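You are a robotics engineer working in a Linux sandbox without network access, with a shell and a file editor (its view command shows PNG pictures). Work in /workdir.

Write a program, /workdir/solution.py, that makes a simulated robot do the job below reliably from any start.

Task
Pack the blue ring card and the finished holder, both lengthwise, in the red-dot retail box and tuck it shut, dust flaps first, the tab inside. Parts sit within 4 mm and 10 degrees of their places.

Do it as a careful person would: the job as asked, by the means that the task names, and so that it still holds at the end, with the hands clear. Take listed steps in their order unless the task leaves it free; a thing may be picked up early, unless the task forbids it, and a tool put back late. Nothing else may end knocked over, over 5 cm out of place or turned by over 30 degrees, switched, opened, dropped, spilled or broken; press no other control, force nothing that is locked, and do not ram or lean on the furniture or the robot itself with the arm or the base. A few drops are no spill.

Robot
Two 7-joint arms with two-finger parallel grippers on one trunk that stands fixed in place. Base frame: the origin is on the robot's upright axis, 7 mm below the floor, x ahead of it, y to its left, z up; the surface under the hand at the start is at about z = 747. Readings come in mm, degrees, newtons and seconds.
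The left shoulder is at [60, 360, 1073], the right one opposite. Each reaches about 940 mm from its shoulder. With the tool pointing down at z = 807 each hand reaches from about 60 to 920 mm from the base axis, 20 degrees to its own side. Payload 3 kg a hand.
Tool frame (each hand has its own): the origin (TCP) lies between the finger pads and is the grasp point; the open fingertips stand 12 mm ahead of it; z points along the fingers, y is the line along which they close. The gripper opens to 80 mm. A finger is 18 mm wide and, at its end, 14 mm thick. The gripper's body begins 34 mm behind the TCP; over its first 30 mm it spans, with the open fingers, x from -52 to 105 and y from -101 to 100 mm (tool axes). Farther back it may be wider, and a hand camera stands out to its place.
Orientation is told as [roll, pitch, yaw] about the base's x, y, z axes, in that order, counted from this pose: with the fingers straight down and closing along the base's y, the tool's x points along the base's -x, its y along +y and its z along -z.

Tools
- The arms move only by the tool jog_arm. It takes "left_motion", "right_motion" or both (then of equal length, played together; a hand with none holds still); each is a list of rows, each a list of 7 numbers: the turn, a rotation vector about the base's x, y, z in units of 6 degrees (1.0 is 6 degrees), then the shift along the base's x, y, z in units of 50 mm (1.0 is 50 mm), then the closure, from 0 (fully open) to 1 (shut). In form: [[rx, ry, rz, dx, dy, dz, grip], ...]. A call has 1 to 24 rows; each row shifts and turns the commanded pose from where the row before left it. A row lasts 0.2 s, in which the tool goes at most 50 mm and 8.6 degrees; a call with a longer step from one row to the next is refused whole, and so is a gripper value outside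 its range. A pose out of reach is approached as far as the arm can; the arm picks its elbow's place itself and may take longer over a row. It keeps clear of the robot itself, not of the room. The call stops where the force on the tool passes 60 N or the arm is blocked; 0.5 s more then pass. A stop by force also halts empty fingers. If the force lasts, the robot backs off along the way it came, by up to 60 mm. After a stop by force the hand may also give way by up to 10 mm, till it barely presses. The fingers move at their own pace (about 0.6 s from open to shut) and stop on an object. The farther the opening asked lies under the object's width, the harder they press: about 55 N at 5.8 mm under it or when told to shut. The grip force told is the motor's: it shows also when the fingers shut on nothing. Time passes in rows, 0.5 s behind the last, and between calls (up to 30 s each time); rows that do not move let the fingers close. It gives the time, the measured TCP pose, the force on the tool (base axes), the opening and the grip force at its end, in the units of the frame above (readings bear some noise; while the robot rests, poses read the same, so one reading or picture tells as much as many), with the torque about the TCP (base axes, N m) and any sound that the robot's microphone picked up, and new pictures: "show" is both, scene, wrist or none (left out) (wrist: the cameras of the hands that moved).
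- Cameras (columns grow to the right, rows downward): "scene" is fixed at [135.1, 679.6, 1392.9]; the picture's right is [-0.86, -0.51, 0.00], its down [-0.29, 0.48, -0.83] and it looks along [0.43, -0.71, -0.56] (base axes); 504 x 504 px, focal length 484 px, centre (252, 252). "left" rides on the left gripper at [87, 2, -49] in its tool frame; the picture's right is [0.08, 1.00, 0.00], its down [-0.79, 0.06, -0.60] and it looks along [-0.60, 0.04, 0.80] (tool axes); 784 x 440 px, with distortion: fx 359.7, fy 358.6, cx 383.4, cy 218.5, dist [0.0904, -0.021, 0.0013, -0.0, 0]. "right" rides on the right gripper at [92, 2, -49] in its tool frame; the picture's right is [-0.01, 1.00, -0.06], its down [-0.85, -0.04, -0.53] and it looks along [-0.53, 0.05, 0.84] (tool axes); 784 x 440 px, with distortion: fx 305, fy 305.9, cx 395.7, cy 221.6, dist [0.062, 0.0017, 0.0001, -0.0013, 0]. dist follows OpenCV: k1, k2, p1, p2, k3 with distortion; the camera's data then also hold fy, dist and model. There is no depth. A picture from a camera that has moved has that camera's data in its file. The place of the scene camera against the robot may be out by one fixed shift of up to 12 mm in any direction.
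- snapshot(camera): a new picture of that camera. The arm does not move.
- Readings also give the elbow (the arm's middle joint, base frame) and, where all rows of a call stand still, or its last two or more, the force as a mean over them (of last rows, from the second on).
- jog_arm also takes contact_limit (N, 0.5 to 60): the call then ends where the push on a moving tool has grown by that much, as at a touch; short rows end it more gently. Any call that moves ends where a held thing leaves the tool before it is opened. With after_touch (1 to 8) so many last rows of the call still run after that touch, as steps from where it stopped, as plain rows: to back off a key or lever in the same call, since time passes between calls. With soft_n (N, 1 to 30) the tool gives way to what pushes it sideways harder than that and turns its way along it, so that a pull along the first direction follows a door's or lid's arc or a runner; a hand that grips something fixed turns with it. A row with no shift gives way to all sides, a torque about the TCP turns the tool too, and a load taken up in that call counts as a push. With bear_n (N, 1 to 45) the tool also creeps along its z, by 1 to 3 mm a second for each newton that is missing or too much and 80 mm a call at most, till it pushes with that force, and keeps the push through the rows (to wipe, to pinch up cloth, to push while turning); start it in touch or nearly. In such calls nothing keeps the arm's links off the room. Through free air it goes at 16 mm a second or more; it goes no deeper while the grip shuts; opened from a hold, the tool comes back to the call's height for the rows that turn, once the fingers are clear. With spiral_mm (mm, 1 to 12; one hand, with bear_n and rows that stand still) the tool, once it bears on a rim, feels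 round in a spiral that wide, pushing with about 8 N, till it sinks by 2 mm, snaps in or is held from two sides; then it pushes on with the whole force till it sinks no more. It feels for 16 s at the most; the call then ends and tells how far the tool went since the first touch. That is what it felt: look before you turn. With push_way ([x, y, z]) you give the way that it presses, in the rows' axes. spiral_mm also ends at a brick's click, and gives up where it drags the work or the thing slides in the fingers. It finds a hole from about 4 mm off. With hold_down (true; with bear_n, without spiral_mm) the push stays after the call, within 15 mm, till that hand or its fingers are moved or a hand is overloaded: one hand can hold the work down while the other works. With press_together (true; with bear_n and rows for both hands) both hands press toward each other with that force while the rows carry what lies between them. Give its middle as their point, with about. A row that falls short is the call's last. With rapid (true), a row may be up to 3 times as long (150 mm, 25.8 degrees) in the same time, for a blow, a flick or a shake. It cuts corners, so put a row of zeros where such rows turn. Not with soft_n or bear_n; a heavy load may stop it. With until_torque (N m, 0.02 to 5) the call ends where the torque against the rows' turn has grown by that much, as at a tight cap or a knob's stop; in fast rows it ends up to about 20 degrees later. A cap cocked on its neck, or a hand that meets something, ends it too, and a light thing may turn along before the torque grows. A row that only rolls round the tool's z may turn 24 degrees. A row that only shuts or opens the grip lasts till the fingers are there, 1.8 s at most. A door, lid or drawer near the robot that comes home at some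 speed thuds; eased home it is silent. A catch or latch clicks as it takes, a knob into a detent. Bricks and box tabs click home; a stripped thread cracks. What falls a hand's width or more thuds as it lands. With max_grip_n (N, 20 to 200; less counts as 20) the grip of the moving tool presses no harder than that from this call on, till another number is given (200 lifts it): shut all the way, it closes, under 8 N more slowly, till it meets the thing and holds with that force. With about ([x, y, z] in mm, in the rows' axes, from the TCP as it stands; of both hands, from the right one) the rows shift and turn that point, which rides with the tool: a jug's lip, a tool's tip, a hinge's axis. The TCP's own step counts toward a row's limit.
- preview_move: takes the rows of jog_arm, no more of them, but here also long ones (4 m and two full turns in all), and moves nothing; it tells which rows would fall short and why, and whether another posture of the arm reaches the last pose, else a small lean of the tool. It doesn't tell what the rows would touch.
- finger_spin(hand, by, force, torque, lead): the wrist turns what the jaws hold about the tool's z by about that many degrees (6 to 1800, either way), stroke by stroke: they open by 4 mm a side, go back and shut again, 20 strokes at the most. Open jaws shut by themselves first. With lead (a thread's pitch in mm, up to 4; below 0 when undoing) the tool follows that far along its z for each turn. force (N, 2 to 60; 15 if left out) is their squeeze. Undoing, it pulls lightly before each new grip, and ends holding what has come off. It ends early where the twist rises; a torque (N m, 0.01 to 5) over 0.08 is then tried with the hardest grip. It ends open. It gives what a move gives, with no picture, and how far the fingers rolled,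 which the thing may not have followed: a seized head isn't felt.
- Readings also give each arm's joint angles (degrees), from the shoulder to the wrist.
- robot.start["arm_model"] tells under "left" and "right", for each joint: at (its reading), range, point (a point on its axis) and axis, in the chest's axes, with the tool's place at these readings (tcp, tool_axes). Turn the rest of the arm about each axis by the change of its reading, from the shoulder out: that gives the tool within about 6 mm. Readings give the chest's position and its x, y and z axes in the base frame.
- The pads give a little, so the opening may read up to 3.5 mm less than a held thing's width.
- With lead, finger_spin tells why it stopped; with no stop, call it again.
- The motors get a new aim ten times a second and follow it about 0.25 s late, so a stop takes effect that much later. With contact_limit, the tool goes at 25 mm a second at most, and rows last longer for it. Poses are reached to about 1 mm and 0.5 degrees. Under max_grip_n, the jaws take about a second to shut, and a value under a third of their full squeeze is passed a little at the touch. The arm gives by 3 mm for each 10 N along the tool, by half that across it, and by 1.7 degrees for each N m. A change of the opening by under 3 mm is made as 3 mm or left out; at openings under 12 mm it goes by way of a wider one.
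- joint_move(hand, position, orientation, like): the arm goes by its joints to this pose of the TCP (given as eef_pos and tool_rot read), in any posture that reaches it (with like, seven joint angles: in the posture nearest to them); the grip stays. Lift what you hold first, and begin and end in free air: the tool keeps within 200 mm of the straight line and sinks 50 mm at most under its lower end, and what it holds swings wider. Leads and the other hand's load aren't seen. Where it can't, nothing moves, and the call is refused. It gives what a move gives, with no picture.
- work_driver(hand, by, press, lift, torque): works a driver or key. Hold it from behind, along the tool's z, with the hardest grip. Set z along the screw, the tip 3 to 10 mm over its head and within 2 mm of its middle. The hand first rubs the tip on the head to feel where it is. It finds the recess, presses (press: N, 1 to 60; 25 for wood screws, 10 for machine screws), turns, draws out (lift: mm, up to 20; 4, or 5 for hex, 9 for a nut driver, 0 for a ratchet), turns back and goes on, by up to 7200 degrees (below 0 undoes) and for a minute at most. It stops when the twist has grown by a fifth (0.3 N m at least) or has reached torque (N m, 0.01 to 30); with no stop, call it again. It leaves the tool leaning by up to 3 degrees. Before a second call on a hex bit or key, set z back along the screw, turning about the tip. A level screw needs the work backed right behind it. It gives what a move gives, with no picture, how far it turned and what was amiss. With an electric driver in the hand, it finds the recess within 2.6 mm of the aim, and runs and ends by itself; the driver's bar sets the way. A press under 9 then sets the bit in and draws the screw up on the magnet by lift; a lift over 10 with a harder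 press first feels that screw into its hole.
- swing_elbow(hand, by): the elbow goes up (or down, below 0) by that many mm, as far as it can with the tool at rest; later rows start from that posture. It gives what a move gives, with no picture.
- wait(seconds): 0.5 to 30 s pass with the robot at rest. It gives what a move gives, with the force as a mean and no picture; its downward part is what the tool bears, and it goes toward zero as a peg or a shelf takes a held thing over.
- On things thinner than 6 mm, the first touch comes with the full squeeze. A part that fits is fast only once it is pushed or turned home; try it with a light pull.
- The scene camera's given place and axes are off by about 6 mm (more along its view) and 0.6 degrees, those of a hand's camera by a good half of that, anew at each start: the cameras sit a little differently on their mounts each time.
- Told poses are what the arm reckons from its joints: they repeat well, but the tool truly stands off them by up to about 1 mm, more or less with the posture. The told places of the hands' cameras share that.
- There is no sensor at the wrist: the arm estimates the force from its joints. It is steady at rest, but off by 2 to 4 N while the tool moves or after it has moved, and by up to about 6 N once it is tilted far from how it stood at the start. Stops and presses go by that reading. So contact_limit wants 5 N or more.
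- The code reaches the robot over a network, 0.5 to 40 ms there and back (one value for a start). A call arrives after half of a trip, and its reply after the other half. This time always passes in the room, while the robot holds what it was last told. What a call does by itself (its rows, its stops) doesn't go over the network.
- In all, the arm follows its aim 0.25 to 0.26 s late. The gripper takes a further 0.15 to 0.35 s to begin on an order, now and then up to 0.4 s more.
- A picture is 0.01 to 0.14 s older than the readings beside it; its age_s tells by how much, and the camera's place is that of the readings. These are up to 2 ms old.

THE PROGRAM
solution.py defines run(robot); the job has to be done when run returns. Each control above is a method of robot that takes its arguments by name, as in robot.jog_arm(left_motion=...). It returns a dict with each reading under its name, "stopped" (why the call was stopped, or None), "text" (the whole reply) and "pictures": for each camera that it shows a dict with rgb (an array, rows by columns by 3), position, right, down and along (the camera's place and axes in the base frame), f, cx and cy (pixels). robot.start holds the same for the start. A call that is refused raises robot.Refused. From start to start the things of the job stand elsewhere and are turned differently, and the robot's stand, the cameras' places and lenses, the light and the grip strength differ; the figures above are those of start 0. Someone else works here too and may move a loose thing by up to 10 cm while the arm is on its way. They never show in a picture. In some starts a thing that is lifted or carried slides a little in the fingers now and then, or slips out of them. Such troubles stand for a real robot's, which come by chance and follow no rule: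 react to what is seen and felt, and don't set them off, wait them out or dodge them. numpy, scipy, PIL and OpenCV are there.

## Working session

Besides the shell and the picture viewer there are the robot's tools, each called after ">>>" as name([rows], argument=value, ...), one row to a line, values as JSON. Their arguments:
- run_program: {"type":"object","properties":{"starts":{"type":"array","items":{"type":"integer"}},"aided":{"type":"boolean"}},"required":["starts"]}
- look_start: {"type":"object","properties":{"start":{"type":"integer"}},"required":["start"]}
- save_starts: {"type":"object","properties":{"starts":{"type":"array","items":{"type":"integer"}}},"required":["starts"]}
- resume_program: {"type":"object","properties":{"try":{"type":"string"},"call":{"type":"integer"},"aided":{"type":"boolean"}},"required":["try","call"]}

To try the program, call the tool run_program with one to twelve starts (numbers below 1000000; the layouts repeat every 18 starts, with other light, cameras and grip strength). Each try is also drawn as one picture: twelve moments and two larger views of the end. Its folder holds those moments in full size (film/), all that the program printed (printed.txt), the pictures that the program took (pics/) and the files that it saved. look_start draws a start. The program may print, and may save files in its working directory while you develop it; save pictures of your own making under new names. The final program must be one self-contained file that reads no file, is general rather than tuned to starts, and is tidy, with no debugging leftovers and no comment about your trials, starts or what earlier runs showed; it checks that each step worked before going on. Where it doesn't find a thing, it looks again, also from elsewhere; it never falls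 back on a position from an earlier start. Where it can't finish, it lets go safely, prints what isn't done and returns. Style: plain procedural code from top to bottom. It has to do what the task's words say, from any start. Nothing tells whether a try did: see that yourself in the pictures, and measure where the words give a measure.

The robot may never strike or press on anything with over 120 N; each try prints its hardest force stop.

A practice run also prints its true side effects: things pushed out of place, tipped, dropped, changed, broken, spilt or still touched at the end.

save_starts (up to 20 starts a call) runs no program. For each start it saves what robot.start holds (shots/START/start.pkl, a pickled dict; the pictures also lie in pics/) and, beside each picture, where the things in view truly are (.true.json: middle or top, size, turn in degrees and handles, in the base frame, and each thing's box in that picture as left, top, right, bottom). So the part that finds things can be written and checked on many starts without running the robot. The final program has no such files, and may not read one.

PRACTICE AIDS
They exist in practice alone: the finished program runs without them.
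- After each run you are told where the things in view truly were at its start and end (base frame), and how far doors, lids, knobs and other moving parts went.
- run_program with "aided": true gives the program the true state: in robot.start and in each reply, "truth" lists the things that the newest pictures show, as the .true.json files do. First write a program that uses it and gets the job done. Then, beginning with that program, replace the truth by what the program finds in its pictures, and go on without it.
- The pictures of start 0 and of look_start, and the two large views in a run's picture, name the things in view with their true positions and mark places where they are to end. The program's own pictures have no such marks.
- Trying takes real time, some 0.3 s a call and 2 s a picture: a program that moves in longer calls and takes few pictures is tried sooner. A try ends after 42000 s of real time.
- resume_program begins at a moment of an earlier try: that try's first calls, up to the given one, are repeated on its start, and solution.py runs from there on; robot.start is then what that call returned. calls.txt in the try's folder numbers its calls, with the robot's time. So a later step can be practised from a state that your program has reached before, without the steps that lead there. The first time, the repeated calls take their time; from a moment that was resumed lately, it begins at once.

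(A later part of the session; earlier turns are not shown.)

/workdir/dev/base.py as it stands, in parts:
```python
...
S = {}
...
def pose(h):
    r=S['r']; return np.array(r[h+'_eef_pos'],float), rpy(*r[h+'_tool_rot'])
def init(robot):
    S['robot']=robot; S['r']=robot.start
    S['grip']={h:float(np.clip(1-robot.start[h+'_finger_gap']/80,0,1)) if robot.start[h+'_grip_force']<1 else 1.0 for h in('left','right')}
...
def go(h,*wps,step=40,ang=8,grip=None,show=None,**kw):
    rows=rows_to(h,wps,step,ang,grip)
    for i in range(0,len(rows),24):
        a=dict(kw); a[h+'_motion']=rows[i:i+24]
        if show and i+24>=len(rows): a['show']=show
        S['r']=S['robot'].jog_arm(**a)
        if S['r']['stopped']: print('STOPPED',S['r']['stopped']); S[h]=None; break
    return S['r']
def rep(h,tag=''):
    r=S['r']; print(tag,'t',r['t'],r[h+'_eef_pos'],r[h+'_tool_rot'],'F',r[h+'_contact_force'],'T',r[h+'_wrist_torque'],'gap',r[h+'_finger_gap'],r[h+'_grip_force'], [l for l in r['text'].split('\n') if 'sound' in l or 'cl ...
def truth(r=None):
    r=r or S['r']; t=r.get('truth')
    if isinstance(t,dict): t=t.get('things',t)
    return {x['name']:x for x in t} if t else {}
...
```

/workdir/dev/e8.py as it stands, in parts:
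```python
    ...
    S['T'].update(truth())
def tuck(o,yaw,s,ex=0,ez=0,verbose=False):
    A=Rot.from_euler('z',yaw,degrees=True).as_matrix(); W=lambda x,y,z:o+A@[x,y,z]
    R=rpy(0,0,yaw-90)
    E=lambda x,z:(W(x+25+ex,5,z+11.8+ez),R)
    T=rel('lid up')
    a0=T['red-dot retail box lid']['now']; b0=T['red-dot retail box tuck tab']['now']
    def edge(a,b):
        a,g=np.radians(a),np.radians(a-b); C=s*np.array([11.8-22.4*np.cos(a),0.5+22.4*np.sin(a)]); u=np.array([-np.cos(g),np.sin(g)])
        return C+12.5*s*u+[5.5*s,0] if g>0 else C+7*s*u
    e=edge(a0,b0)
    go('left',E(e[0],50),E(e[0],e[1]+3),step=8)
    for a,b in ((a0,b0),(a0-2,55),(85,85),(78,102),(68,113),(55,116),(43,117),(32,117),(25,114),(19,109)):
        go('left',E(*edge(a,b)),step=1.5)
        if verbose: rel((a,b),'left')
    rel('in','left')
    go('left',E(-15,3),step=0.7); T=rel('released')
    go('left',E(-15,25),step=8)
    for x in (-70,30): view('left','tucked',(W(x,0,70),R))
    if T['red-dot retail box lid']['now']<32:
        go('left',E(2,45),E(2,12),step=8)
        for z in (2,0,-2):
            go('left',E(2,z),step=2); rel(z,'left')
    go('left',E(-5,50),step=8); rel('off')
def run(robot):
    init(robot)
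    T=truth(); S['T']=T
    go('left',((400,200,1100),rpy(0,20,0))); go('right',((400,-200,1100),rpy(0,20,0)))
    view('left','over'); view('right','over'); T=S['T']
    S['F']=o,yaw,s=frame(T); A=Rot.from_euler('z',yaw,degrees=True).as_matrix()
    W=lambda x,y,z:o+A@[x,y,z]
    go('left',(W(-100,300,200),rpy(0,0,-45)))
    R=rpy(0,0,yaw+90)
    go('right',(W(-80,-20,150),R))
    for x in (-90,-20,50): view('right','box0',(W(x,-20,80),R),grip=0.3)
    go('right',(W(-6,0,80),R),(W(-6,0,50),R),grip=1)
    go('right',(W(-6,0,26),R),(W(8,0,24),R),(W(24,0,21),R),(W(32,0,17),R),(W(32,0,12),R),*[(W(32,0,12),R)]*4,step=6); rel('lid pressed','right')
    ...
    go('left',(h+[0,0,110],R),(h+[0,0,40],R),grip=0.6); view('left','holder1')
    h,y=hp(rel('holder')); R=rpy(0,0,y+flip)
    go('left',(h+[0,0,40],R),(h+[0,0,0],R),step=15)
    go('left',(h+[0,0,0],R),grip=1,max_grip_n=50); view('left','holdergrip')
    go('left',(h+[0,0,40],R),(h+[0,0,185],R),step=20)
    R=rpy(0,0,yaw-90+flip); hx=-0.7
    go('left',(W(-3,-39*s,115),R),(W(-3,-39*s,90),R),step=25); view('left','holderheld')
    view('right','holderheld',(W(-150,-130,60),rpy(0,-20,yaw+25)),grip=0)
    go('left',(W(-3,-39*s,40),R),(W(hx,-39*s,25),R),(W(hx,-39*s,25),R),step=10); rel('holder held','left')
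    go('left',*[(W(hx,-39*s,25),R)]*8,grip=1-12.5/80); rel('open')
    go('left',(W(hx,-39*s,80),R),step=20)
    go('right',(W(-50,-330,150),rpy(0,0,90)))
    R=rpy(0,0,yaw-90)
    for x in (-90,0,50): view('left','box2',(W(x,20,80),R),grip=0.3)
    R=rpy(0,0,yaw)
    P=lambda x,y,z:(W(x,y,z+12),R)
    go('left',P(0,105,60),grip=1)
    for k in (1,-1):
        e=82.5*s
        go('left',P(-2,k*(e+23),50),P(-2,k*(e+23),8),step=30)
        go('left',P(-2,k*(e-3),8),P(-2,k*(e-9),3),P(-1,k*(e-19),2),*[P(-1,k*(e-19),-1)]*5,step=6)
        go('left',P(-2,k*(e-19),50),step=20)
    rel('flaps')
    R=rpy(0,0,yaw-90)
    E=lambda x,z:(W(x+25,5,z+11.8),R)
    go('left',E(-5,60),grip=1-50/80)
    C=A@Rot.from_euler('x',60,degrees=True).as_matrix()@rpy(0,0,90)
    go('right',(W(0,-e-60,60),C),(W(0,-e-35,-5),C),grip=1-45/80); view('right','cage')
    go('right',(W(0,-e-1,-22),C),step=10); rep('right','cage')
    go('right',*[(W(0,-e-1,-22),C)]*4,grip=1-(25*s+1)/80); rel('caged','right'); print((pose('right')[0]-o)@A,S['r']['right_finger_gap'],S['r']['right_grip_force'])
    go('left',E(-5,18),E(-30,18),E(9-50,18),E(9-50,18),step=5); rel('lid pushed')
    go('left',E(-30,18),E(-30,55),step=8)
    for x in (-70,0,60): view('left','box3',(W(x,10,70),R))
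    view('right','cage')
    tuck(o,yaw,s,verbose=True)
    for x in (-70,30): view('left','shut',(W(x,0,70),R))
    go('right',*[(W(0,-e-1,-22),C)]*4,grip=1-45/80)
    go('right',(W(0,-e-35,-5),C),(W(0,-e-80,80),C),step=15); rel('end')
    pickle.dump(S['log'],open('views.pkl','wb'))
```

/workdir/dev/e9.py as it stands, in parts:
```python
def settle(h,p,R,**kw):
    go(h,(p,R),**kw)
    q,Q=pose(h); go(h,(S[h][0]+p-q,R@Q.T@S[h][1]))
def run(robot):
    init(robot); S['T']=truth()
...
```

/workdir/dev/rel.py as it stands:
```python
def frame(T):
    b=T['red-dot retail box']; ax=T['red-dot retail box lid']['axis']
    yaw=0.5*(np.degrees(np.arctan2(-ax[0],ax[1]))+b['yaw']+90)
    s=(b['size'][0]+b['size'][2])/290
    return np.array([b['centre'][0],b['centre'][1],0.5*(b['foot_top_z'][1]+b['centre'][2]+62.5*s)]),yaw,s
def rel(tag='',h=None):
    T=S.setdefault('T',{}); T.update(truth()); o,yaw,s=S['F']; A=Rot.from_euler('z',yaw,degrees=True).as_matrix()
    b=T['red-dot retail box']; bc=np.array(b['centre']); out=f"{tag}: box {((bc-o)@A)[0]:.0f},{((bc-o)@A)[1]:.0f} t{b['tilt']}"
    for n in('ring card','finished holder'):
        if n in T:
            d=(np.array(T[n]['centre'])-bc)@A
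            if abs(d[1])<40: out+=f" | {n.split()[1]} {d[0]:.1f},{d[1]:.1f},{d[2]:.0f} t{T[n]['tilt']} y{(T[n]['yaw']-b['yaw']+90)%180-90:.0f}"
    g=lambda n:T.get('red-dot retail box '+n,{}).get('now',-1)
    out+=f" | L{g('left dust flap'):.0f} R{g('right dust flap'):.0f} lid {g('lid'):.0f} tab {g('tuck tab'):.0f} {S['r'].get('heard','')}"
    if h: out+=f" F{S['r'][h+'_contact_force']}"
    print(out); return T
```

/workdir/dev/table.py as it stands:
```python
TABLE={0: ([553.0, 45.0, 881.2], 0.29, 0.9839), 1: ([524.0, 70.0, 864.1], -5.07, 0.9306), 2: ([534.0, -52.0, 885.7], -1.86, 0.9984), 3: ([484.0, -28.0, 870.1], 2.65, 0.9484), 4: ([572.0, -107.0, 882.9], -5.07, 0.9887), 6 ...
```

>>> resume_program(try="010_start7", call=78, aided=true)

```text
start 7: the program crashed; ended at 130 s after 24 calls; force stops 0; side effects: box broken; box is still touched; picture: runs/011_start7/film.png
truly, at the start (base frame, mm): ring card middle [440.0, -191.0, 792.0], turned 89.0 degrees; finished holder middle [450.0, 192.0, 771.0], turned -91.0 degrees; red-dot retail box right dust flap middle [538.0, -77.0, 871.0], turned to 92.0 degrees (shut 0.0, open 90.0); red-dot retail box left dust flap middle [542.0, 78.0, 871.0], turned to 92.0 degrees (shut 0.0, open 90.0); red-dot retail box tuck tab middle [553.0, 0.0, 891.0], turned to 20.0 degrees (shut 90.0, open 22.0); red-dot retail box lid middle [553.0, 0.0, 874.0], turned to 100.0 degrees (shut 0.0, open 110.0); red-dot retail box middle [540.0, 0.0, 804.0], turned -91.0 degrees; packing pallet middle [502.0, 1.0, 758.0], turned -91.0 degrees; green-sealed box middle [653.0, 463.0, 801.0], turned -79.0 degrees
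truly, at the end (base frame, mm): ring card middle [546.0, -1.0, 795.0], turned 87.0 degrees; finished holder middle [539.0, 7.0, 772.0], turned -91.0 degrees; red-dot retail box right dust flap middle [539.0, -71.0, 868.0], turned to 41.4 degrees (shut 0.0, open 90.0); red-dot retail box tuck tab middle [547.0, 0.0, 889.0], turned to 30.0 degrees (shut 90.0, open 22.0); red-dot retail box lid middle [552.0, 0.0, 874.0], turned to 81.2 degrees (shut 0.0, open 110.0); red-dot retail box middle [540.0, 0.0, 804.0], turned -93.0 degrees; red-dot retail box left dust flap middle [546.0, 71.0, 868.0], turned to 41.4 degrees (shut 0.0, open 90.0); packing pallet middle [502.0, 1.0, 758.0], turned -91.0 degrees; retail box leaflet middle [826.0, 68.0, 866.0], turned -84.0 degrees
truly, parts that move: red-dot retail box right dust flap turns from 0 (shut) to 90 (open) degrees: 92 at the start, -0 to 92 on the way, 41.4 at the end; red-dot retail box left dust flap turns from 0 (shut) to 90 (open) degrees: 92 at the start, -0 to 92 on the way, 41.4 at the end; red-dot retail box tuck tab turns from 90 (shut) to 22 (open) degrees: 20 at the start, -0 to 102.9 on the way, 30 at the end; red-dot retail box lid turns from 0 (shut) to 110 (open) degrees: 100 at the start, 10.5 to 175 on the way, 81.2 at the end
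b 12 crack F[2.4, -1.3, 0.8]
[  0.4638209  -74.30992444 -24.2       ] 19.6 35.8
lid pushed: box 0,0 t1 | card 6.0,-0.9,-9 t1 y0 | holder -0.2,7.0,-32 t91 y1 | L42 R42 lid 79 tab 14 
lid up: box 1,0 t0 | card 6.0,-0.9,-9 t0 y0 | holder -1.2,7.0,-32 t90 y1 | L42 R42 lid 97 tab 14 
(97, 14): box 1,0 t0 | card 6.0,-0.9,-9 t0 y0 | holder -1.2,7.0,-32 t90 y1 | L42 R42 lid 102 tab 28  F[1.6, -1.0, 3.1]
(95, 55): box 2,0 t1 | card 6.0,-0.9,-9 t1 y0 | holder -1.2,7.0,-32 t89 y2 | L42 R42 lid 88 tab 53  F[1.3, -1.7, 3.5]
(85, 85): box 3,0 t1 | card 5.0,-0.9,-9 t1 y0 | holder -2.2,7.0,-32 t89 y2 | L42 R42 lid 79 tab 81  F[0.5, -1.7, 3.7]
(78, 102): box 3,0 t1 | card 5.0,-0.9,-9 t2 y0 | holder -2.2,7.0,-32 t89 y2 | L42 R42 lid 72 tab 91 thud F[0.0, -1.4, 3.9]
(68, 113): box 3,0 t2 | card 5.0,-0.9,-9 t2 y0 | holder -2.2,7.0,-32 t88 y2 | L42 R42 lid 61 tab 98  F[-1.6, -1.1, 2.9]
(55, 116): box 3,0 t2 | card 5.0,-0.9,-9 t2 y0 | holder -2.2,7.0,-32 t89 y1 | L41 R41 lid 52 tab 97  F[-1.1, -0.4, 3.7]
(43, 117): box 3,0 t1 | card 5.0,-0.9,-9 t1 y0 | holder -2.2,7.0,-32 t89 y1 | L34 R34 lid 46 tab 103  F[-0.3, -0.6, 4.0]
(32, 117): box 2,0 t4 | card 6.0,-0.9,-10 t4 y0 | holder -2.2,7.0,-32 t86 y2 | L16 R16 lid 28 tab 84 thud F[-1.1, -0.3, 1.6]
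(25, 114): box 2,0 t4 | card 6.0,-0.9,-10 t4 y0 | holder -2.2,7.0,-32 t86 y2 | L12 R12 lid 20 tab 83  F[-0.6, -0.6, 1.5]
(19, 109): box 2,0 t4 | card 6.0,-0.9,-10 t4 y0 | holder -2.2,7.0,-32 t86 y2 | L8 R8 lid 14 tab 74  F[-0.8, -0.8, 0.6]
released: box 0,0 t2 | card 6.0,-0.9,-9 t2 y0 | holder -1.2,7.0,-32 t88 y2 | L6 R6 lid 10 tab 36 
2: box 0,0 t2 | card 6.0,-0.9,-9 t2 y0 | holder -1.2,7.0,-32 t88 y2 | L41 R41 lid 81 tab 30  F[0.9, -0.8, -0.3]
0: box 0,0 t2 | card 6.0,-0.9,-9 t2 y0 | holder -1.2,7.0,-32 t88 y2 | L41 R41 lid 81 tab 30  F[0.4, -0.7, 1.3]
-1: box 0,0 t2 | card 6.0,-0.9,-9 t2 y0 | holder -1.2,7.0,-32 t88 y2 | L41 R41 lid 81 tab 30  F[0.5, -0.7, 2.0]
Traceback (most recent call last):
  File "solution.py", line 98, in run
    go('right',*[S['right']]*4,grip=1-45/80)
    ~~^^^^^^^^^^^^^^^^^^^^^^^^^^^^^^^^^^^^^^
  File "solution.py", line 24, in go
    rows=rows_to(h,wps,step,ang,grip)
  File "solution.py", line 15, in rows_to
    for q,Q in wps:
        ^^^
TypeError: cannot unpack non-iterable NoneType object
```

```bash
cd /workdir && cut -c1-170 $(ls -d runs/* | tail -1)/printed.txt
```

```text
at: box -1,1 t0 | card 6.0,-0.9,-9 t0 y1 | holder -0.2,7.0,-32 t91 y1 | L42 R42 lid 137 tab 12 
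STOPPED stopped in row 6 (right hand): the held thing left the tool; the commanded pose is now the measured one
caged: box 1,0 t0 | card 6.0,-0.9,-9 t0 y0 | holder -1.2,7.0,-32 t91 y0 | L42 R42 lid 136 tab 12 crack F[2.4, -1.3, 0.8]
[  0.4638209  -74.30992444 -24.2       ] 19.6 35.8
lid pushed: box 0,0 t1 | card 6.0,-0.9,-9 t1 y0 | holder -0.2,7.0,-32 t91 y1 | L42 R42 lid 79 tab 14 
lid up: box 1,0 t0 | card 6.0,-0.9,-9 t0 y0 | holder -1.2,7.0,-32 t90 y1 | L42 R42 lid 97 tab 14 
(97, 14): box 1,0 t0 | card 6.0,-0.9,-9 t0 y0 | holder -1.2,7.0,-32 t90 y1 | L42 R42 lid 102 tab 28  F[1.6, -1.0, 3.1]
(95, 55): box 2,0 t1 | card 6.0,-0.9,-9 t1 y0 | holder -1.2,7.0,-32 t89 y2 | L42 R42 lid 88 tab 53  F[1.3, -1.7, 3.5]
(85, 85): box 3,0 t1 | card 5.0,-0.9,-9 t1 y0 | holder -2.2,7.0,-32 t89 y2 | L42 R42 lid 79 tab 81  F[0.5, -1.7, 3.7]
(78, 102): box 3,0 t1 | card 5.0,-0.9,-9 t2 y0 | holder -2.2,7.0,-32 t89 y2 | L42 R42 lid 72 tab 91 thud F[0.0, -1.4, 3.9]
(68, 113): box 3,0 t2 | card 5.0,-0.9,-9 t2 y0 | holder -2.2,7.0,-32 t88 y2 | L42 R42 lid 61 tab 98  F[-1.6, -1.1, 2.9]
(55, 116): box 3,0 t2 | card 5.0,-0.9,-9 t2 y0 | holder -2.2,7.0,-32 t89 y1 | L41 R41 lid 52 tab 97  F[-1.1, -0.4, 3.7]
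(43, 117): box 3,0 t1 | card 5.0,-0.9,-9 t1 y0 | holder -2.2,7.0,-32 t89 y1 | L34 R34 lid 46 tab 103  F[-0.3, -0.6, 4.0]
(32, 117): box 2,0 t4 | card 6.0,-0.9,-10 t4 y0 | holder -2.2,7.0,-32 t86 y2 | L16 R16 lid 28 tab 84 thud F[-1.1, -0.3, 1.6]
(25, 114): box 2,0 t4 | card 6.0,-0.9,-10 t4 y0 | holder -2.2,7.0,-32 t86 y2 | L12 R12 lid 20 tab 83  F[-0.6, -0.6, 1.5]
(19, 109): box 2,0 t4 | card 6.0,-0.9,-10 t4 y0 | holder -2.2,7.0,-32 t86 y2 | L8 R8 lid 14 tab 74  F[-0.8, -0.8, 0.6]
released: box 0,0 t2 | card 6.0,-0.9,-9 t2 y0 | holder -1.2,7.0,-32 t88 y2 | L6 R6 lid 10 tab 36 
2: box 0,0 t2 | card 6.0,-0.9,-9 t2 y0 | holder -1.2,7.0,-32 t88 y2 | L41 R41 lid 81 tab 30  F[0.9, -0.8, -0.3]
0: box 0,0 t2 | card 6.0,-0.9,-9 t2 y0 | holder -1.2,7.0,-32 t88 y2 | L41 R41 lid 81 tab 30  F[0.4, -0.7, 1.3]
-1: box 0,0 t2 | card 6.0,-0.9,-9 t2 y0 | holder -1.2,7.0,-32 t88 y2 | L41 R41 lid 81 tab 30  F[0.5, -0.7, 2.0]
Traceback (most recent call last):
  File "solution.py", line 98, in run
    go('right',*[S['right']]*4,grip=1-45/80)
    ~~^^^^^^^^^^^^^^^^^^^^^^^^^^^^^^^^^^^^^^
  File "solution.py", line 24, in go
    rows=rows_to(h,wps,step,ang,grip)
  File "solution.py", line 15, in rows_to
    for q,Q in wps:
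        ^^^
TypeError: cannot unpack non-iterable NoneType object
```

```bash
cd /workdir
cat >> dev/base.py <<'EOF'
import builtins
def print(*a): 
    with open('log.txt','a') as f: builtins.print(*a,file=f)
EOF
sed -i "s/^TY=.*/TY=0;CY=0;GAP=1.8;BIAS=2.3/; s/,max_grip_n=20); rel('caged'/); rel('caged'/; /print(' '\*1800/d" dev/e9.py dev/e8.py
cat dev/base.py dev/rel.py dev/table.py dev/e9.py > solution.py
```

```text
(no output)
```

>>> resume_program(try="010_start7", call=78, aided=true)

```text
start 7: the program ran to its end; ended at 134 s after 26 calls; force stops 0; side effects: none; picture: runs/012_start7/film.png
truly, at the start (base frame, mm): ring card middle [440.0, -191.0, 792.0], turned 89.0 degrees; finished holder middle [450.0, 192.0, 771.0], turned -91.0 degrees; red-dot retail box right dust flap middle [538.0, -77.0, 871.0], turned to 92.0 degrees (shut 0.0, open 90.0); red-dot retail box left dust flap middle [542.0, 78.0, 871.0], turned to 92.0 degrees (shut 0.0, open 90.0); red-dot retail box tuck tab middle [553.0, 0.0, 891.0], turned to 20.0 degrees (shut 90.0, open 22.0); red-dot retail box lid middle [553.0, 0.0, 874.0], turned to 100.0 degrees (shut 0.0, open 110.0); red-dot retail box middle [540.0, 0.0, 804.0], turned -91.0 degrees; packing pallet middle [502.0, 1.0, 758.0], turned -91.0 degrees; green-sealed box middle [653.0, 463.0, 801.0], turned -79.0 degrees
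truly, at the end (base frame, mm): ring card middle [545.0, -1.0, 795.0], turned 89.0 degrees; finished holder middle [539.0, 7.0, 772.0], turned -91.0 degrees; red-dot retail box lid middle [540.0, 0.0, 864.0], turned to -0.0 degrees (shut 0.0, open 110.0); red-dot retail box tuck tab middle [529.0, 1.0, 858.0], turned to 87.8 degrees (shut 90.0, open 22.0); red-dot retail box right dust flap middle [538.0, -68.0, 862.0], turned to 0.9 degrees (shut 0.0, open 90.0); red-dot retail box left dust flap middle [542.0, 69.0, 862.0], turned to 0.9 degrees (shut 0.0, open 90.0); red-dot retail box middle [539.0, 0.0, 804.0], turned -92.0 degrees; packing pallet middle [502.0, 1.0, 758.0], turned -91.0 degrees; retail box leaflet middle [826.0, 68.0, 866.0], turned -84.0 degrees
truly, parts that move: red-dot retail box right dust flap turns from 0 (shut) to 90 (open) degrees: 92 at the start, 0.9 to 92 on the way, 0.9 at the end; red-dot retail box left dust flap turns from 0 (shut) to 90 (open) degrees: 92 at the start, 0.9 to 92 on the way, 0.9 at the end; red-dot retail box tuck tab turns from 90 (shut) to 22 (open) degrees: 20 at the start, 12.1 to 111 on the way, 87.8 at the end; red-dot retail box lid turns from 0 (shut) to 110 (open) degrees: 100 at the start, -0 to 137.3 on the way, -0 at the end
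```

>>> resume_program(try="010_start0", call=78, aided=true)

```text
start 0: the program ran to its end; ended at 138 s after 26 calls; force stops 0; side effects: none; picture: runs/013_start0/film.png
truly, at the start (base frame, mm): ring card middle [456.0, -157.0, 808.0], turned 90.0 degrees; finished holder middle [442.0, 237.0, 784.0], turned -142.0 degrees; red-dot retail box right dust flap middle [554.0, -35.0, 890.0], turned to 92.0 degrees (shut 0.0, open 90.0); red-dot retail box left dust flap middle [553.0, 126.0, 890.0], turned to 92.0 degrees (shut 0.0, open 90.0); red-dot retail box tuck tab middle [567.0, 45.0, 910.0], turned to 20.0 degrees (shut 90.0, open 22.0); red-dot retail box lid middle [567.0, 45.0, 893.0], turned to 100.0 degrees (shut 0.0, open 110.0); red-dot retail box middle [553.0, 45.0, 820.0], turned -90.0 degrees; packing pallet middle [514.0, 45.0, 772.0], turned -90.0 degrees; blue-sealed box middle [771.0, 473.0, 814.0], turned -139.0 degrees; red-sealed box middle [731.0, 515.0, 814.0], turned -139.0 degrees; orange-sealed box middle [807.0, 428.0, 814.0], turned -139.0 degrees; green-sealed box middle [694.0, 560.0, 814.0], turned -139.0 degrees
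truly, at the end (base frame, mm): ring card middle [559.0, 44.0, 811.0], turned 90.0 degrees; finished holder middle [552.0, 41.0, 787.0], turned -90.0 degrees; red-dot retail box tuck tab middle [558.0, 45.0, 909.0], turned to 31.3 degrees (shut 90.0, open 22.0); red-dot retail box lid middle [563.0, 45.0, 893.0], turned to 83.8 degrees (shut 0.0, open 110.0); red-dot retail box right dust flap middle [553.0, -29.0, 887.0], turned to 41.5 degrees (shut 0.0, open 90.0); red-dot retail box left dust flap middle [553.0, 119.0, 887.0], turned to 41.6 degrees (shut 0.0, open 90.0); red-dot retail box middle [553.0, 45.0, 820.0], turned -90.0 degrees; packing pallet middle [514.0, 45.0, 772.0], turned -90.0 degrees; retail box leaflet middle [845.0, 101.0, 879.0], turned -103.0 degrees
truly, parts that move: red-dot retail box right dust flap turns from 0 (shut) to 90 (open) degrees: 92 at the start, -0 to 92 on the way, 41.5 at the end; red-dot retail box left dust flap turns from 0 (shut) to 90 (open) degrees: 92 at the start, -0 to 92 on the way, 41.6 at the end; red-dot retail box tuck tab turns from 90 (shut) to 22 (open) degrees: 20 at the start, -0 to 103.8 on the way, 31.3 at the end; red-dot retail box lid turns from 0 (shut) to 110 (open) degrees: 100 at the start, 12.8 to 175 on the way, 83.8 at the end
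```

```bash
cd /workdir && for d in $(ls -d runs/* | tail -2); do cut -c1-170 $d/log.txt; done
```

```text
at: box -1,1 t0 | card 6.0,-0.9,-9 t0 y1 | holder -0.2,7.0,-32 t91 y1 | L42 R42 lid 137 tab 12 
caged: box -0,1 t1 | card 6.0,-0.9,-9 t1 y1 | holder -0.2,7.0,-32 t89 y1 | L42 R42 lid 136 tab 12  F[1.5, -1.2, 0.9]
[  0.1517503  -78.01837586 -24.1       ] 25.6 0.1
lid pushed: box 0,0 t0 | card 6.0,0.1,-9 t0 y0 | holder -0.2,7.0,-32 t90 y1 | L42 R42 lid 74 tab 23 
lid up: box 0,0 t0 | card 6.0,0.1,-9 t0 y0 | holder -1.2,7.0,-32 t90 y1 | L42 R42 lid 91 tab 23 
(91, 23): box 1,0 t1 | card 6.0,0.1,-9 t1 y0 | holder -1.2,7.0,-32 t89 y1 | L42 R42 lid 90 tab 33  F[1.3, -1.1, 3.4]
(89, 55): box 1,0 t2 | card 6.0,0.1,-9 t2 y1 | holder -1.2,7.0,-32 t89 y2 | L42 R42 lid 84 tab 57  F[2.0, -1.3, 3.0]
(85, 85): box 1,0 t2 | card 6.0,0.1,-9 t2 y1 | holder -1.2,7.0,-32 t88 y2 | L42 R42 lid 86 tab 89  F[1.3, -1.4, 4.5]
(78, 102): box 1,0 t2 | card 6.0,0.1,-9 t2 y1 | holder -1.2,7.0,-32 t88 y2 | L42 R42 lid 78 tab 99 thud F[0.8, -1.0, 4.8]
(68, 113): box 1,0 t2 | card 6.0,0.1,-9 t2 y1 | holder -1.2,7.0,-32 t88 y2 | L42 R42 lid 67 tab 106  F[-0.3, -0.9, 4.3]
(55, 116): box 1,0 t2 | card 6.0,0.1,-9 t2 y1 | holder -1.2,7.0,-32 t88 y2 | L37 R37 lid 53 tab 109  F[-1.1, -0.6, 3.2]
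(43, 117): box 1,0 t2 | card 6.0,-0.9,-9 t2 y1 | holder -1.2,7.0,-32 t88 y1 | L32 R32 lid 45 tab 111  F[-0.9, -0.2, 4.0]
(32, 117): box 1,0 t2 | card 6.0,-0.9,-9 t2 y1 | holder -1.2,7.0,-32 t88 y2 | L20 R20 lid 33 tab 106  F[-1.4, 0.2, 3.9]
(25, 114): box 1,0 t2 | card 6.0,-0.9,-9 t2 y1 | holder -1.2,7.0,-32 t88 y1 | L13 R13 lid 22 tab 104  F[-1.3, 0.2, 1.8]
(19, 109): box 1,0 t2 | card 6.0,-0.9,-9 t2 y1 | holder -1.2,7.0,-32 t88 y1 | L11 R11 lid 18 tab 102  F[-0.3, -0.5, 1.5]
released: box 0,0 t1 | card 6.0,-0.9,-9 t1 y1 | holder -0.2,7.0,-32 t89 y1 | L10 R10 lid 18 tab 102 
2: box 0,0 t1 | card 6.0,-0.9,-9 t1 y1 | holder -0.2,7.0,-32 t89 y1 | L1 R1 lid -0 tab 88 thud F[0.0, -0.6, 0.3]
0: box 0,0 t1 | card 6.0,-0.9,-9 t1 y1 | holder -0.2,7.0,-32 t89 y1 | L1 R1 lid -0 tab 88  F[-0.2, -0.3, 2.8]
-1: box 0,0 t1 | card 6.0,-0.9,-9 t1 y1 | holder -0.2,7.0,-32 t89 y1 | L1 R1 lid -0 tab 88  F[-0.3, 0.0, 3.9]
end: box -1,-0 t0 | card 6.0,-0.9,-9 t0 y1 | holder -0.2,7.0,-32 t90 y1 | L1 R1 lid -0 tab 88 
at: box -1,0 t0 | card 6.0,-1.0,-9 t0 y0 | holder -1.0,-4.0,-33 t90 y0 | L42 R41 lid 139 tab 12 
caged: box -1,0 t0 | card 6.0,-1.0,-9 t0 y0 | holder -1.0,-4.0,-33 t91 y0 | L42 R41 lid 139 tab 12  F[-2.1, -3.1, -2.2]
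[ -0.11099222 -81.20047833 -24.        ] 26.4 0.1
lid pushed: box -1,0 t0 | card 6.0,-1.0,-9 t0 y0 | holder -1.0,-4.0,-33 t90 y0 | L42 R42 lid 74 tab 29 
lid up: box -1,0 t0 | card 6.0,-1.0,-9 t0 y0 | holder -1.0,-4.0,-33 t91 y0 | L42 R42 lid 89 tab 29 
(89, 29): box 0,0 t1 | card 7.0,-1.0,-9 t2 y0 | holder -1.0,-4.0,-33 t89 y0 | L42 R42 lid 84 tab 29  F[1.0, 0.6, 3.4]
(87, 55): box 1,-0 t1 | card 6.0,-1.0,-9 t1 y0 | holder -2.0,-4.0,-33 t89 y0 | L42 R42 lid 78 tab 47  F[0.3, -0.3, 2.2]
(85, 85): box 1,-0 t1 | card 6.0,-1.0,-9 t1 y0 | holder -2.0,-4.0,-33 t89 y0 | L42 R42 lid 82 tab 78  F[-0.6, 1.3, 2.3]
(78, 102): box 1,-0 t1 | card 6.0,-1.0,-9 t1 y0 | holder -2.0,-4.0,-33 t89 y0 | L42 R42 lid 75 tab 89  F[0.6, 0.5, 4.2]
(68, 113): box 1,-0 t1 | card 6.0,-1.0,-9 t1 y0 | holder -2.0,-4.0,-33 t89 y0 | L42 R42 lid 66 tab 97 thud F[-0.8, -0.3, 4.9]
(55, 116): box 1,-0 t1 | card 6.0,-1.0,-9 t1 y0 | holder -2.0,-4.0,-33 t89 y0 | L41 R41 lid 54 tab 104  F[-0.9, 0.1, 2.3]
(43, 117): box 1,-0 t1 | card 6.0,-1.0,-9 t1 y0 | holder -2.0,-4.0,-33 t89 y0 | L27 R27 lid 42 tab 100  F[-0.5, -1.0, 2.2]
(32, 117): box 1,-0 t1 | card 6.0,-1.0,-9 t1 y0 | holder -2.0,-4.0,-33 t89 y0 | L20 R20 lid 33 tab 101  F[-1.2, -0.9, 2.9]
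(25, 114): box 1,-0 t1 | card 6.0,-1.0,-9 t1 y0 | holder -2.0,-4.0,-33 t89 y0 | L20 R20 lid 33 tab 101  F[-1.5, 0.1, 6.9]
(19, 109): box 1,-0 t1 | card 6.0,-1.0,-9 t1 y0 | holder -2.0,-4.0,-33 t89 y0 | L19 R19 lid 32 tab 100  F[-2.2, 0.6, 10.1]
released: box 0,0 t0 | card 6.0,-1.0,-9 t0 y0 | holder -1.0,-4.0,-33 t90 y0 | L7 R7 lid 13 tab 37 thud
2: box 0,0 t0 | card 6.0,-1.0,-9 t0 y0 | holder -1.0,-4.0,-33 t91 y0 | L42 R41 lid 84 tab 32  F[2.2, 0.7, 2.2]
0: box 0,0 t0 | card 6.0,-1.0,-9 t0 y0 | holder -1.0,-4.0,-33 t91 y0 | L42 R42 lid 84 tab 32  F[2.9, 1.3, 3.0]
-1: box 0,0 t0 | card 6.0,-1.0,-9 t0 y0 | holder -1.0,-4.0,-33 t91 y0 | L42 R42 lid 84 tab 32  F[2.7, 1.3, 3.7]
end: box 0,0 t0 | card 6.0,-1.0,-9 t0 y0 | holder -1.0,-4.0,-33 t90 y0 | L42 R42 lid 84 tab 31 
```

```bash
cd /workdir && sed -i "s/^TY=.*/TY=0;CY=0;GAP=1.8;BIAS=5.3/" dev/e9.py
sed -i 's/out+=f" | L{g(.left dust flap.):.0f} R{g(.right dust flap.):.0f} lid/out+=f" | lid/' dev/rel.py
cat dev/base.py dev/rel.py dev/table.py dev/e9.py > solution.py
```

```text
(no output)
```

>>> resume_program(try="010_start7", call=78, aided=true)

```text
start 7: the program ran to its end; ended at 135 s after 26 calls; force stops 0; side effects: none; picture: runs/014_start7/film.png
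truly, at the start (base frame, mm): ring card middle [440.0, -191.0, 792.0], turned 89.0 degrees; finished holder middle [450.0, 192.0, 771.0], turned -91.0 degrees; red-dot retail box right dust flap middle [538.0, -77.0, 871.0], turned to 92.0 degrees (shut 0.0, open 90.0); red-dot retail box left dust flap middle [542.0, 78.0, 871.0], turned to 92.0 degrees (shut 0.0, open 90.0); red-dot retail box tuck tab middle [553.0, 0.0, 891.0], turned to 20.0 degrees (shut 90.0, open 22.0); red-dot retail box lid middle [553.0, 0.0, 874.0], turned to 100.0 degrees (shut 0.0, open 110.0); red-dot retail box middle [540.0, 0.0, 804.0], turned -91.0 degrees; packing pallet middle [502.0, 1.0, 758.0], turned -91.0 degrees; green-sealed box middle [653.0, 463.0, 801.0], turned -79.0 degrees
truly, at the end (base frame, mm): ring card middle [545.0, -1.0, 795.0], turned 89.0 degrees; finished holder middle [539.0, 7.0, 772.0], turned -91.0 degrees; red-dot retail box lid middle [540.0, 0.0, 864.0], turned to -0.0 degrees (shut 0.0, open 110.0); red-dot retail box tuck tab middle [529.0, 0.0, 858.0], turned to 87.8 degrees (shut 90.0, open 22.0); red-dot retail box right dust flap middle [538.0, -69.0, 862.0], turned to 0.9 degrees (shut 0.0, open 90.0); red-dot retail box left dust flap middle [541.0, 69.0, 862.0], turned to 0.9 degrees (shut 0.0, open 90.0); red-dot retail box middle [539.0, 0.0, 804.0], turned -92.0 degrees; packing pallet middle [502.0, 1.0, 758.0], turned -91.0 degrees; retail box leaflet middle [826.0, 68.0, 866.0], turned -84.0 degrees
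truly, parts that move: red-dot retail box right dust flap turns from 0 (shut) to 90 (open) degrees: 92 at the start, 0.9 to 92 on the way, 0.9 at the end; red-dot retail box left dust flap turns from 0 (shut) to 90 (open) degrees: 92 at the start, 0.9 to 92 on the way, 0.9 at the end; red-dot retail box tuck tab turns from 90 (shut) to 22 (open) degrees: 20 at the start, 12.1 to 118.8 on the way, 87.8 at the end; red-dot retail box lid turns from 0 (shut) to 110 (open) degrees: 100 at the start, -0 to 137.3 on the way, -0 at the end
```

>>> resume_program(try="010_start0", call=78, aided=true)

```text
start 0: the program ran to its end; ended at 139 s after 26 calls; force stops 0; side effects: none; picture: runs/015_start0/film.png
truly, at the start (base frame, mm): ring card middle [456.0, -157.0, 808.0], turned 90.0 degrees; finished holder middle [442.0, 237.0, 784.0], turned -142.0 degrees; red-dot retail box right dust flap middle [554.0, -35.0, 890.0], turned to 92.0 degrees (shut 0.0, open 90.0); red-dot retail box left dust flap middle [553.0, 126.0, 890.0], turned to 92.0 degrees (shut 0.0, open 90.0); red-dot retail box tuck tab middle [567.0, 45.0, 910.0], turned to 20.0 degrees (shut 90.0, open 22.0); red-dot retail box lid middle [567.0, 45.0, 893.0], turned to 100.0 degrees (shut 0.0, open 110.0); red-dot retail box middle [553.0, 45.0, 820.0], turned -90.0 degrees; packing pallet middle [514.0, 45.0, 772.0], turned -90.0 degrees; blue-sealed box middle [771.0, 473.0, 814.0], turned -139.0 degrees; red-sealed box middle [731.0, 515.0, 814.0], turned -139.0 degrees; orange-sealed box middle [807.0, 428.0, 814.0], turned -139.0 degrees; green-sealed box middle [694.0, 560.0, 814.0], turned -139.0 degrees
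truly, at the end (base frame, mm): ring card middle [559.0, 44.0, 811.0], turned 90.0 degrees; finished holder middle [552.0, 41.0, 787.0], turned -90.0 degrees; red-dot retail box lid middle [554.0, 45.0, 882.0], turned to -0.0 degrees (shut 0.0, open 110.0); red-dot retail box tuck tab middle [543.0, 45.0, 876.0], turned to 87.9 degrees (shut 90.0, open 22.0); red-dot retail box left dust flap middle [553.0, 116.0, 881.0], turned to 0.9 degrees (shut 0.0, open 90.0); red-dot retail box right dust flap middle [553.0, -27.0, 881.0], turned to 0.9 degrees (shut 0.0, open 90.0); red-dot retail box middle [553.0, 45.0, 820.0], turned -90.0 degrees; packing pallet middle [514.0, 45.0, 772.0], turned -90.0 degrees; retail box leaflet middle [845.0, 101.0, 879.0], turned -103.0 degrees
truly, parts that move: red-dot retail box right dust flap turns from 0 (shut) to 90 (open) degrees: 92 at the start, 0.8 to 92 on the way, 0.9 at the end; red-dot retail box left dust flap turns from 0 (shut) to 90 (open) degrees: 92 at the start, 0.8 to 92 on the way, 0.9 at the end; red-dot retail box tuck tab turns from 90 (shut) to 22 (open) degrees: 20 at the start, 11.9 to 116.9 on the way, 87.9 at the end; red-dot retail box lid turns from 0 (shut) to 110 (open) degrees: 100 at the start, -0 to 138.8 on the way, -0 at the end
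```

```bash
cd /workdir && for d in $(ls -d runs/* | tail -2); do tail -n +5 $d/log.txt | cut -c1-170; done
```

```text
lid up: box 0,0 t0 | card 6.0,0.1,-9 t0 y0 | holder -0.2,7.0,-32 t90 y1 | lid 93 tab 28 
(93, 28): box 1,0 t1 | card 6.0,0.1,-9 t1 y0 | holder -1.2,7.0,-32 t89 y1 | lid 90 tab 33  F[1.3, -1.4, 3.2]
(91, 55): box 1,0 t1 | card 6.0,0.1,-9 t2 y0 | holder -1.2,7.0,-32 t89 y1 | lid 84 tab 54  F[1.2, -1.5, 3.1]
(85, 85): box 1,0 t2 | card 6.0,0.1,-9 t2 y0 | holder -1.2,7.0,-32 t88 y1 | lid 91 tab 93 thud F[0.2, -2.2, 3.3]
(78, 102): box 1,0 t2 | card 6.0,0.1,-9 t2 y0 | holder -1.2,7.0,-32 t88 y1 | lid 83 tab 105  F[0.5, -2.3, 4.1]
(68, 113): box 1,0 t2 | card 6.0,0.1,-9 t2 y0 | holder -1.2,7.0,-32 t88 y1 | lid 74 tab 113  F[-0.4, -1.1, 4.6]
(55, 116): box 1,0 t2 | card 6.0,0.1,-9 t2 y0 | holder -1.2,7.0,-32 t88 y1 | lid 57 tab 119  F[-1.4, -1.0, 3.5]
(43, 117): box 1,0 t2 | card 6.0,-0.9,-9 t2 y1 | holder -1.2,7.0,-32 t88 y2 | lid 43 tab 118  F[-1.5, 0.1, 3.6]
(32, 117): box 1,0 t3 | card 6.0,-0.9,-9 t3 y1 | holder -1.2,7.0,-32 t87 y2 | lid 30 tab 113  F[-1.4, -0.5, 2.3]
(25, 114): box 2,0 t3 | card 5.0,-0.9,-10 t3 y1 | holder -2.2,7.0,-33 t87 y2 | lid 22 tab 110  F[-1.7, 0.3, 2.2]
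(19, 109): box 1,0 t3 | card 6.0,-0.9,-9 t3 y1 | holder -1.2,7.0,-32 t87 y2 | lid 18 tab 107  F[-1.8, 0.6, 3.2]
released: box 0,0 t1 | card 6.0,-0.9,-9 t1 y1 | holder -0.2,7.0,-32 t89 y1 | lid 17 tab 101 
2: box 0,0 t1 | card 6.0,-0.9,-9 t1 y1 | holder -0.2,7.0,-32 t89 y2 | lid -0 tab 88 thud F[1.1, 0.0, 1.5]
0: box 0,0 t1 | card 6.0,-0.9,-9 t1 y1 | holder -0.2,7.0,-32 t89 y2 | lid -0 tab 88  F[0.9, 0.2, 3.9]
-1: box 1,0 t1 | card 6.0,-0.9,-9 t2 y1 | holder -1.2,7.0,-32 t89 y2 | lid -0 tab 88  F[0.6, 0.6, 6.1]
end: box -1,-0 t0 | card 6.0,-0.9,-9 t0 y1 | holder -0.2,7.0,-32 t90 y1 | lid -0 tab 88 
lid up: box -1,0 t0 | card 6.0,-1.0,-9 t0 y0 | holder -1.0,-4.0,-33 t91 y0 | lid 89 tab 26 
(89, 26): box 0,0 t0 | card 5.0,-1.0,-9 t0 y0 | holder -2.0,-4.0,-33 t90 y0 | lid 89 tab 26  F[0.3, 0.0, 3.0]
(87, 55): box 0,0 t1 | card 6.0,-1.0,-9 t1 y0 | holder -1.0,-4.0,-33 t89 y0 | lid 80 tab 47  F[0.0, -0.4, 1.7]
(85, 85): box 1,-0 t1 | card 5.0,-1.0,-9 t1 y0 | holder -2.0,-4.0,-33 t89 y0 | lid 92 tab 90 thud F[-0.2, 1.2, 0.4]
(78, 102): box 1,-0 t1 | card 5.0,-1.0,-9 t1 y0 | holder -2.0,-4.0,-33 t89 y0 | lid 86 tab 100  F[0.2, 0.3, 2.9]
(68, 113): box 1,-0 t1 | card 6.0,-1.0,-9 t1 y0 | holder -2.0,-4.0,-33 t89 y0 | lid 76 tab 110  F[-0.9, -0.4, 3.5]
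(55, 116): box 1,-0 t1 | card 6.0,-1.0,-9 t2 y0 | holder -2.0,-4.0,-33 t89 y0 | lid 59 tab 116  F[-2.6, -0.4, 1.4]
(43, 117): box 1,-0 t2 | card 6.0,-1.0,-9 t2 y0 | holder -1.0,-4.0,-33 t88 y0 | lid 47 tab 117  F[-2.3, 0.3, 2.2]
(32, 117): box 1,-0 t2 | card 6.0,-1.0,-9 t2 y0 | holder -2.0,-4.0,-33 t88 y0 | lid 34 tab 116  F[-1.6, -0.7, 1.8]
(25, 114): box 1,-0 t2 | card 6.0,-1.0,-9 t2 y0 | holder -1.0,-4.0,-33 t88 y0 | lid 28 tab 115  F[-2.4, -1.5, 1.8]
(19, 109): box 1,-0 t2 | card 6.0,-1.0,-9 t2 y0 | holder -1.0,-4.0,-33 t88 y0 | lid 22 tab 110  F[-1.7, -0.4, 1.5]
released: box 0,0 t0 | card 6.0,-1.0,-9 t0 y0 | holder -1.0,-4.0,-33 t90 y0 | lid 20 tab 103 
2: box 0,0 t0 | card 6.0,-1.0,-9 t0 y0 | holder -1.0,-4.0,-33 t91 y0 | lid -0 tab 88 thud F[2.0, 1.8, 2.5]
0: box 0,0 t0 | card 6.0,-1.0,-9 t0 y0 | holder -1.0,-4.0,-33 t90 y0 | lid -0 tab 88  F[1.3, 2.5, 5.9]
-1: box 0,0 t0 | card 6.0,-1.0,-9 t0 y0 | holder -1.0,-4.0,-33 t90 y0 | lid -0 tab 88  F[1.1, 3.0, 8.3]
end: box 0,0 t0 | card 6.0,-1.0,-9 t0 y0 | holder -1.0,-4.0,-33 t90 y0 | lid -0 tab 88 
```

```bash
cd /workdir
python - <<'EOF'
s=open('/workdir/dev/e8.py').read()
s=s.replace("if g>0 else C+7*s*u","if g>0 else C+7*s*u+[5.5,0]").replace("W(x+25+ex,5,","W(x+25+ex,0,")
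s=s.replace("for z in (2,0,-2):","for z in (2,0):")
s=s.replace("go('right',(W(0,-e-1,-22),C),step=10); rep('right','cage')","settle('right',W(1,-e+1,-24),C,step=10)")
s=s.replace("go('right',*[(W(0,-e-1,-22),C)]*4,grip=1-(25*s+1)/80)","go('right',*[S['right']]*4,grip=1-(25*s+2.5)/80)")
s=s.replace("go('right',*[(W(0,-e-1,-22),C)]*4,grip=1-45/80)","go('right',*[S['right']]*4,grip=1-45/80)")
s=s.replace("E(9-50,18),E(9-50,18)","E(7.5-50,18),E(7.5-50,18)").replace("verbose=True","verbose=False")
old=s[s.index("    go('left',(W(-3,-39*s,40),R)"):s.index("    go('right',(W(-50,-330,150)")]
new='''    def held(tag):
        t=truth()['finished holder']; th=np.degrees((t['foot_top_z'][1]-t['foot_top_z'][0]-56*s)/(146*s)); c=(np.array(t['centre'])-o)@A
        print(tag,'holder tilt %.1f'%th,c.round(1),((pose('left')[0]-o)@A).round(1),S['r']['left_finger_gap']); return th,c
    th,c=held('before'); want=[2.5,3.3,4.2,5.2][int(robot.start['left_eef_pos'][0]*10)%4]; print('want',want)
    D=Rot.from_euler('x',th-want,degrees=True).as_matrix(); q=(S['left'][0]-o)@A; q=D@(q-c)+[c[0],0,c[2]]; R=A@D@A.T@R
    go('left',(W(-3,q[1],90),R),(W(-3,q[1],40),R),(W(hx,q[1],25),R),(W(hx,q[1],25),R),step=10); rel('holder held','left'); held('release')
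    go('left',*[S['left']]*8,grip=1-12.5/80); rel('open'); held('landed')
    go('left',(W(hx,q[1],80),R),step=20)
'''
s=s.replace(old,new)
s='''def settle(h,p,R,**kw):
    go(h,(p,R),**kw)
    q,Q=pose(h); go(h,(S[h][0]+p-q,R@Q.T@S[h][1]))
'''+s
s=s.replace("def run(robot):\n    init(robot)","def run(robot):\n    try: main(robot)\n    finally: pickle.dump(S['log'],open('views.pkl','wb'))\ndef main(robot):\n    init(robot)").replace("    pickle.dump(S['log'],open('views.pkl','wb'))\n","",1) if False else s.replace("    pickle.dump(S['log'],open('views.pkl','wb'))\n","").replace("def run(robot):\n    init(robot)","def run(robot):\n    try: main(robot)\n    finally: pickle.dump(S['log'],open('views.pkl','wb'))\ndef main(robot):\n    init(robot)")
open('/workdir/dev/e8.py','w').write(s)
EOF
cat dev/base.py dev/rel.py dev/e8.py > solution.py; du -sh runs/010_start0; df -h /workdir | tail -1
```

```text
57M	runs/010_start0
/dev/vda        252G  1.7G   80G   2% /
```

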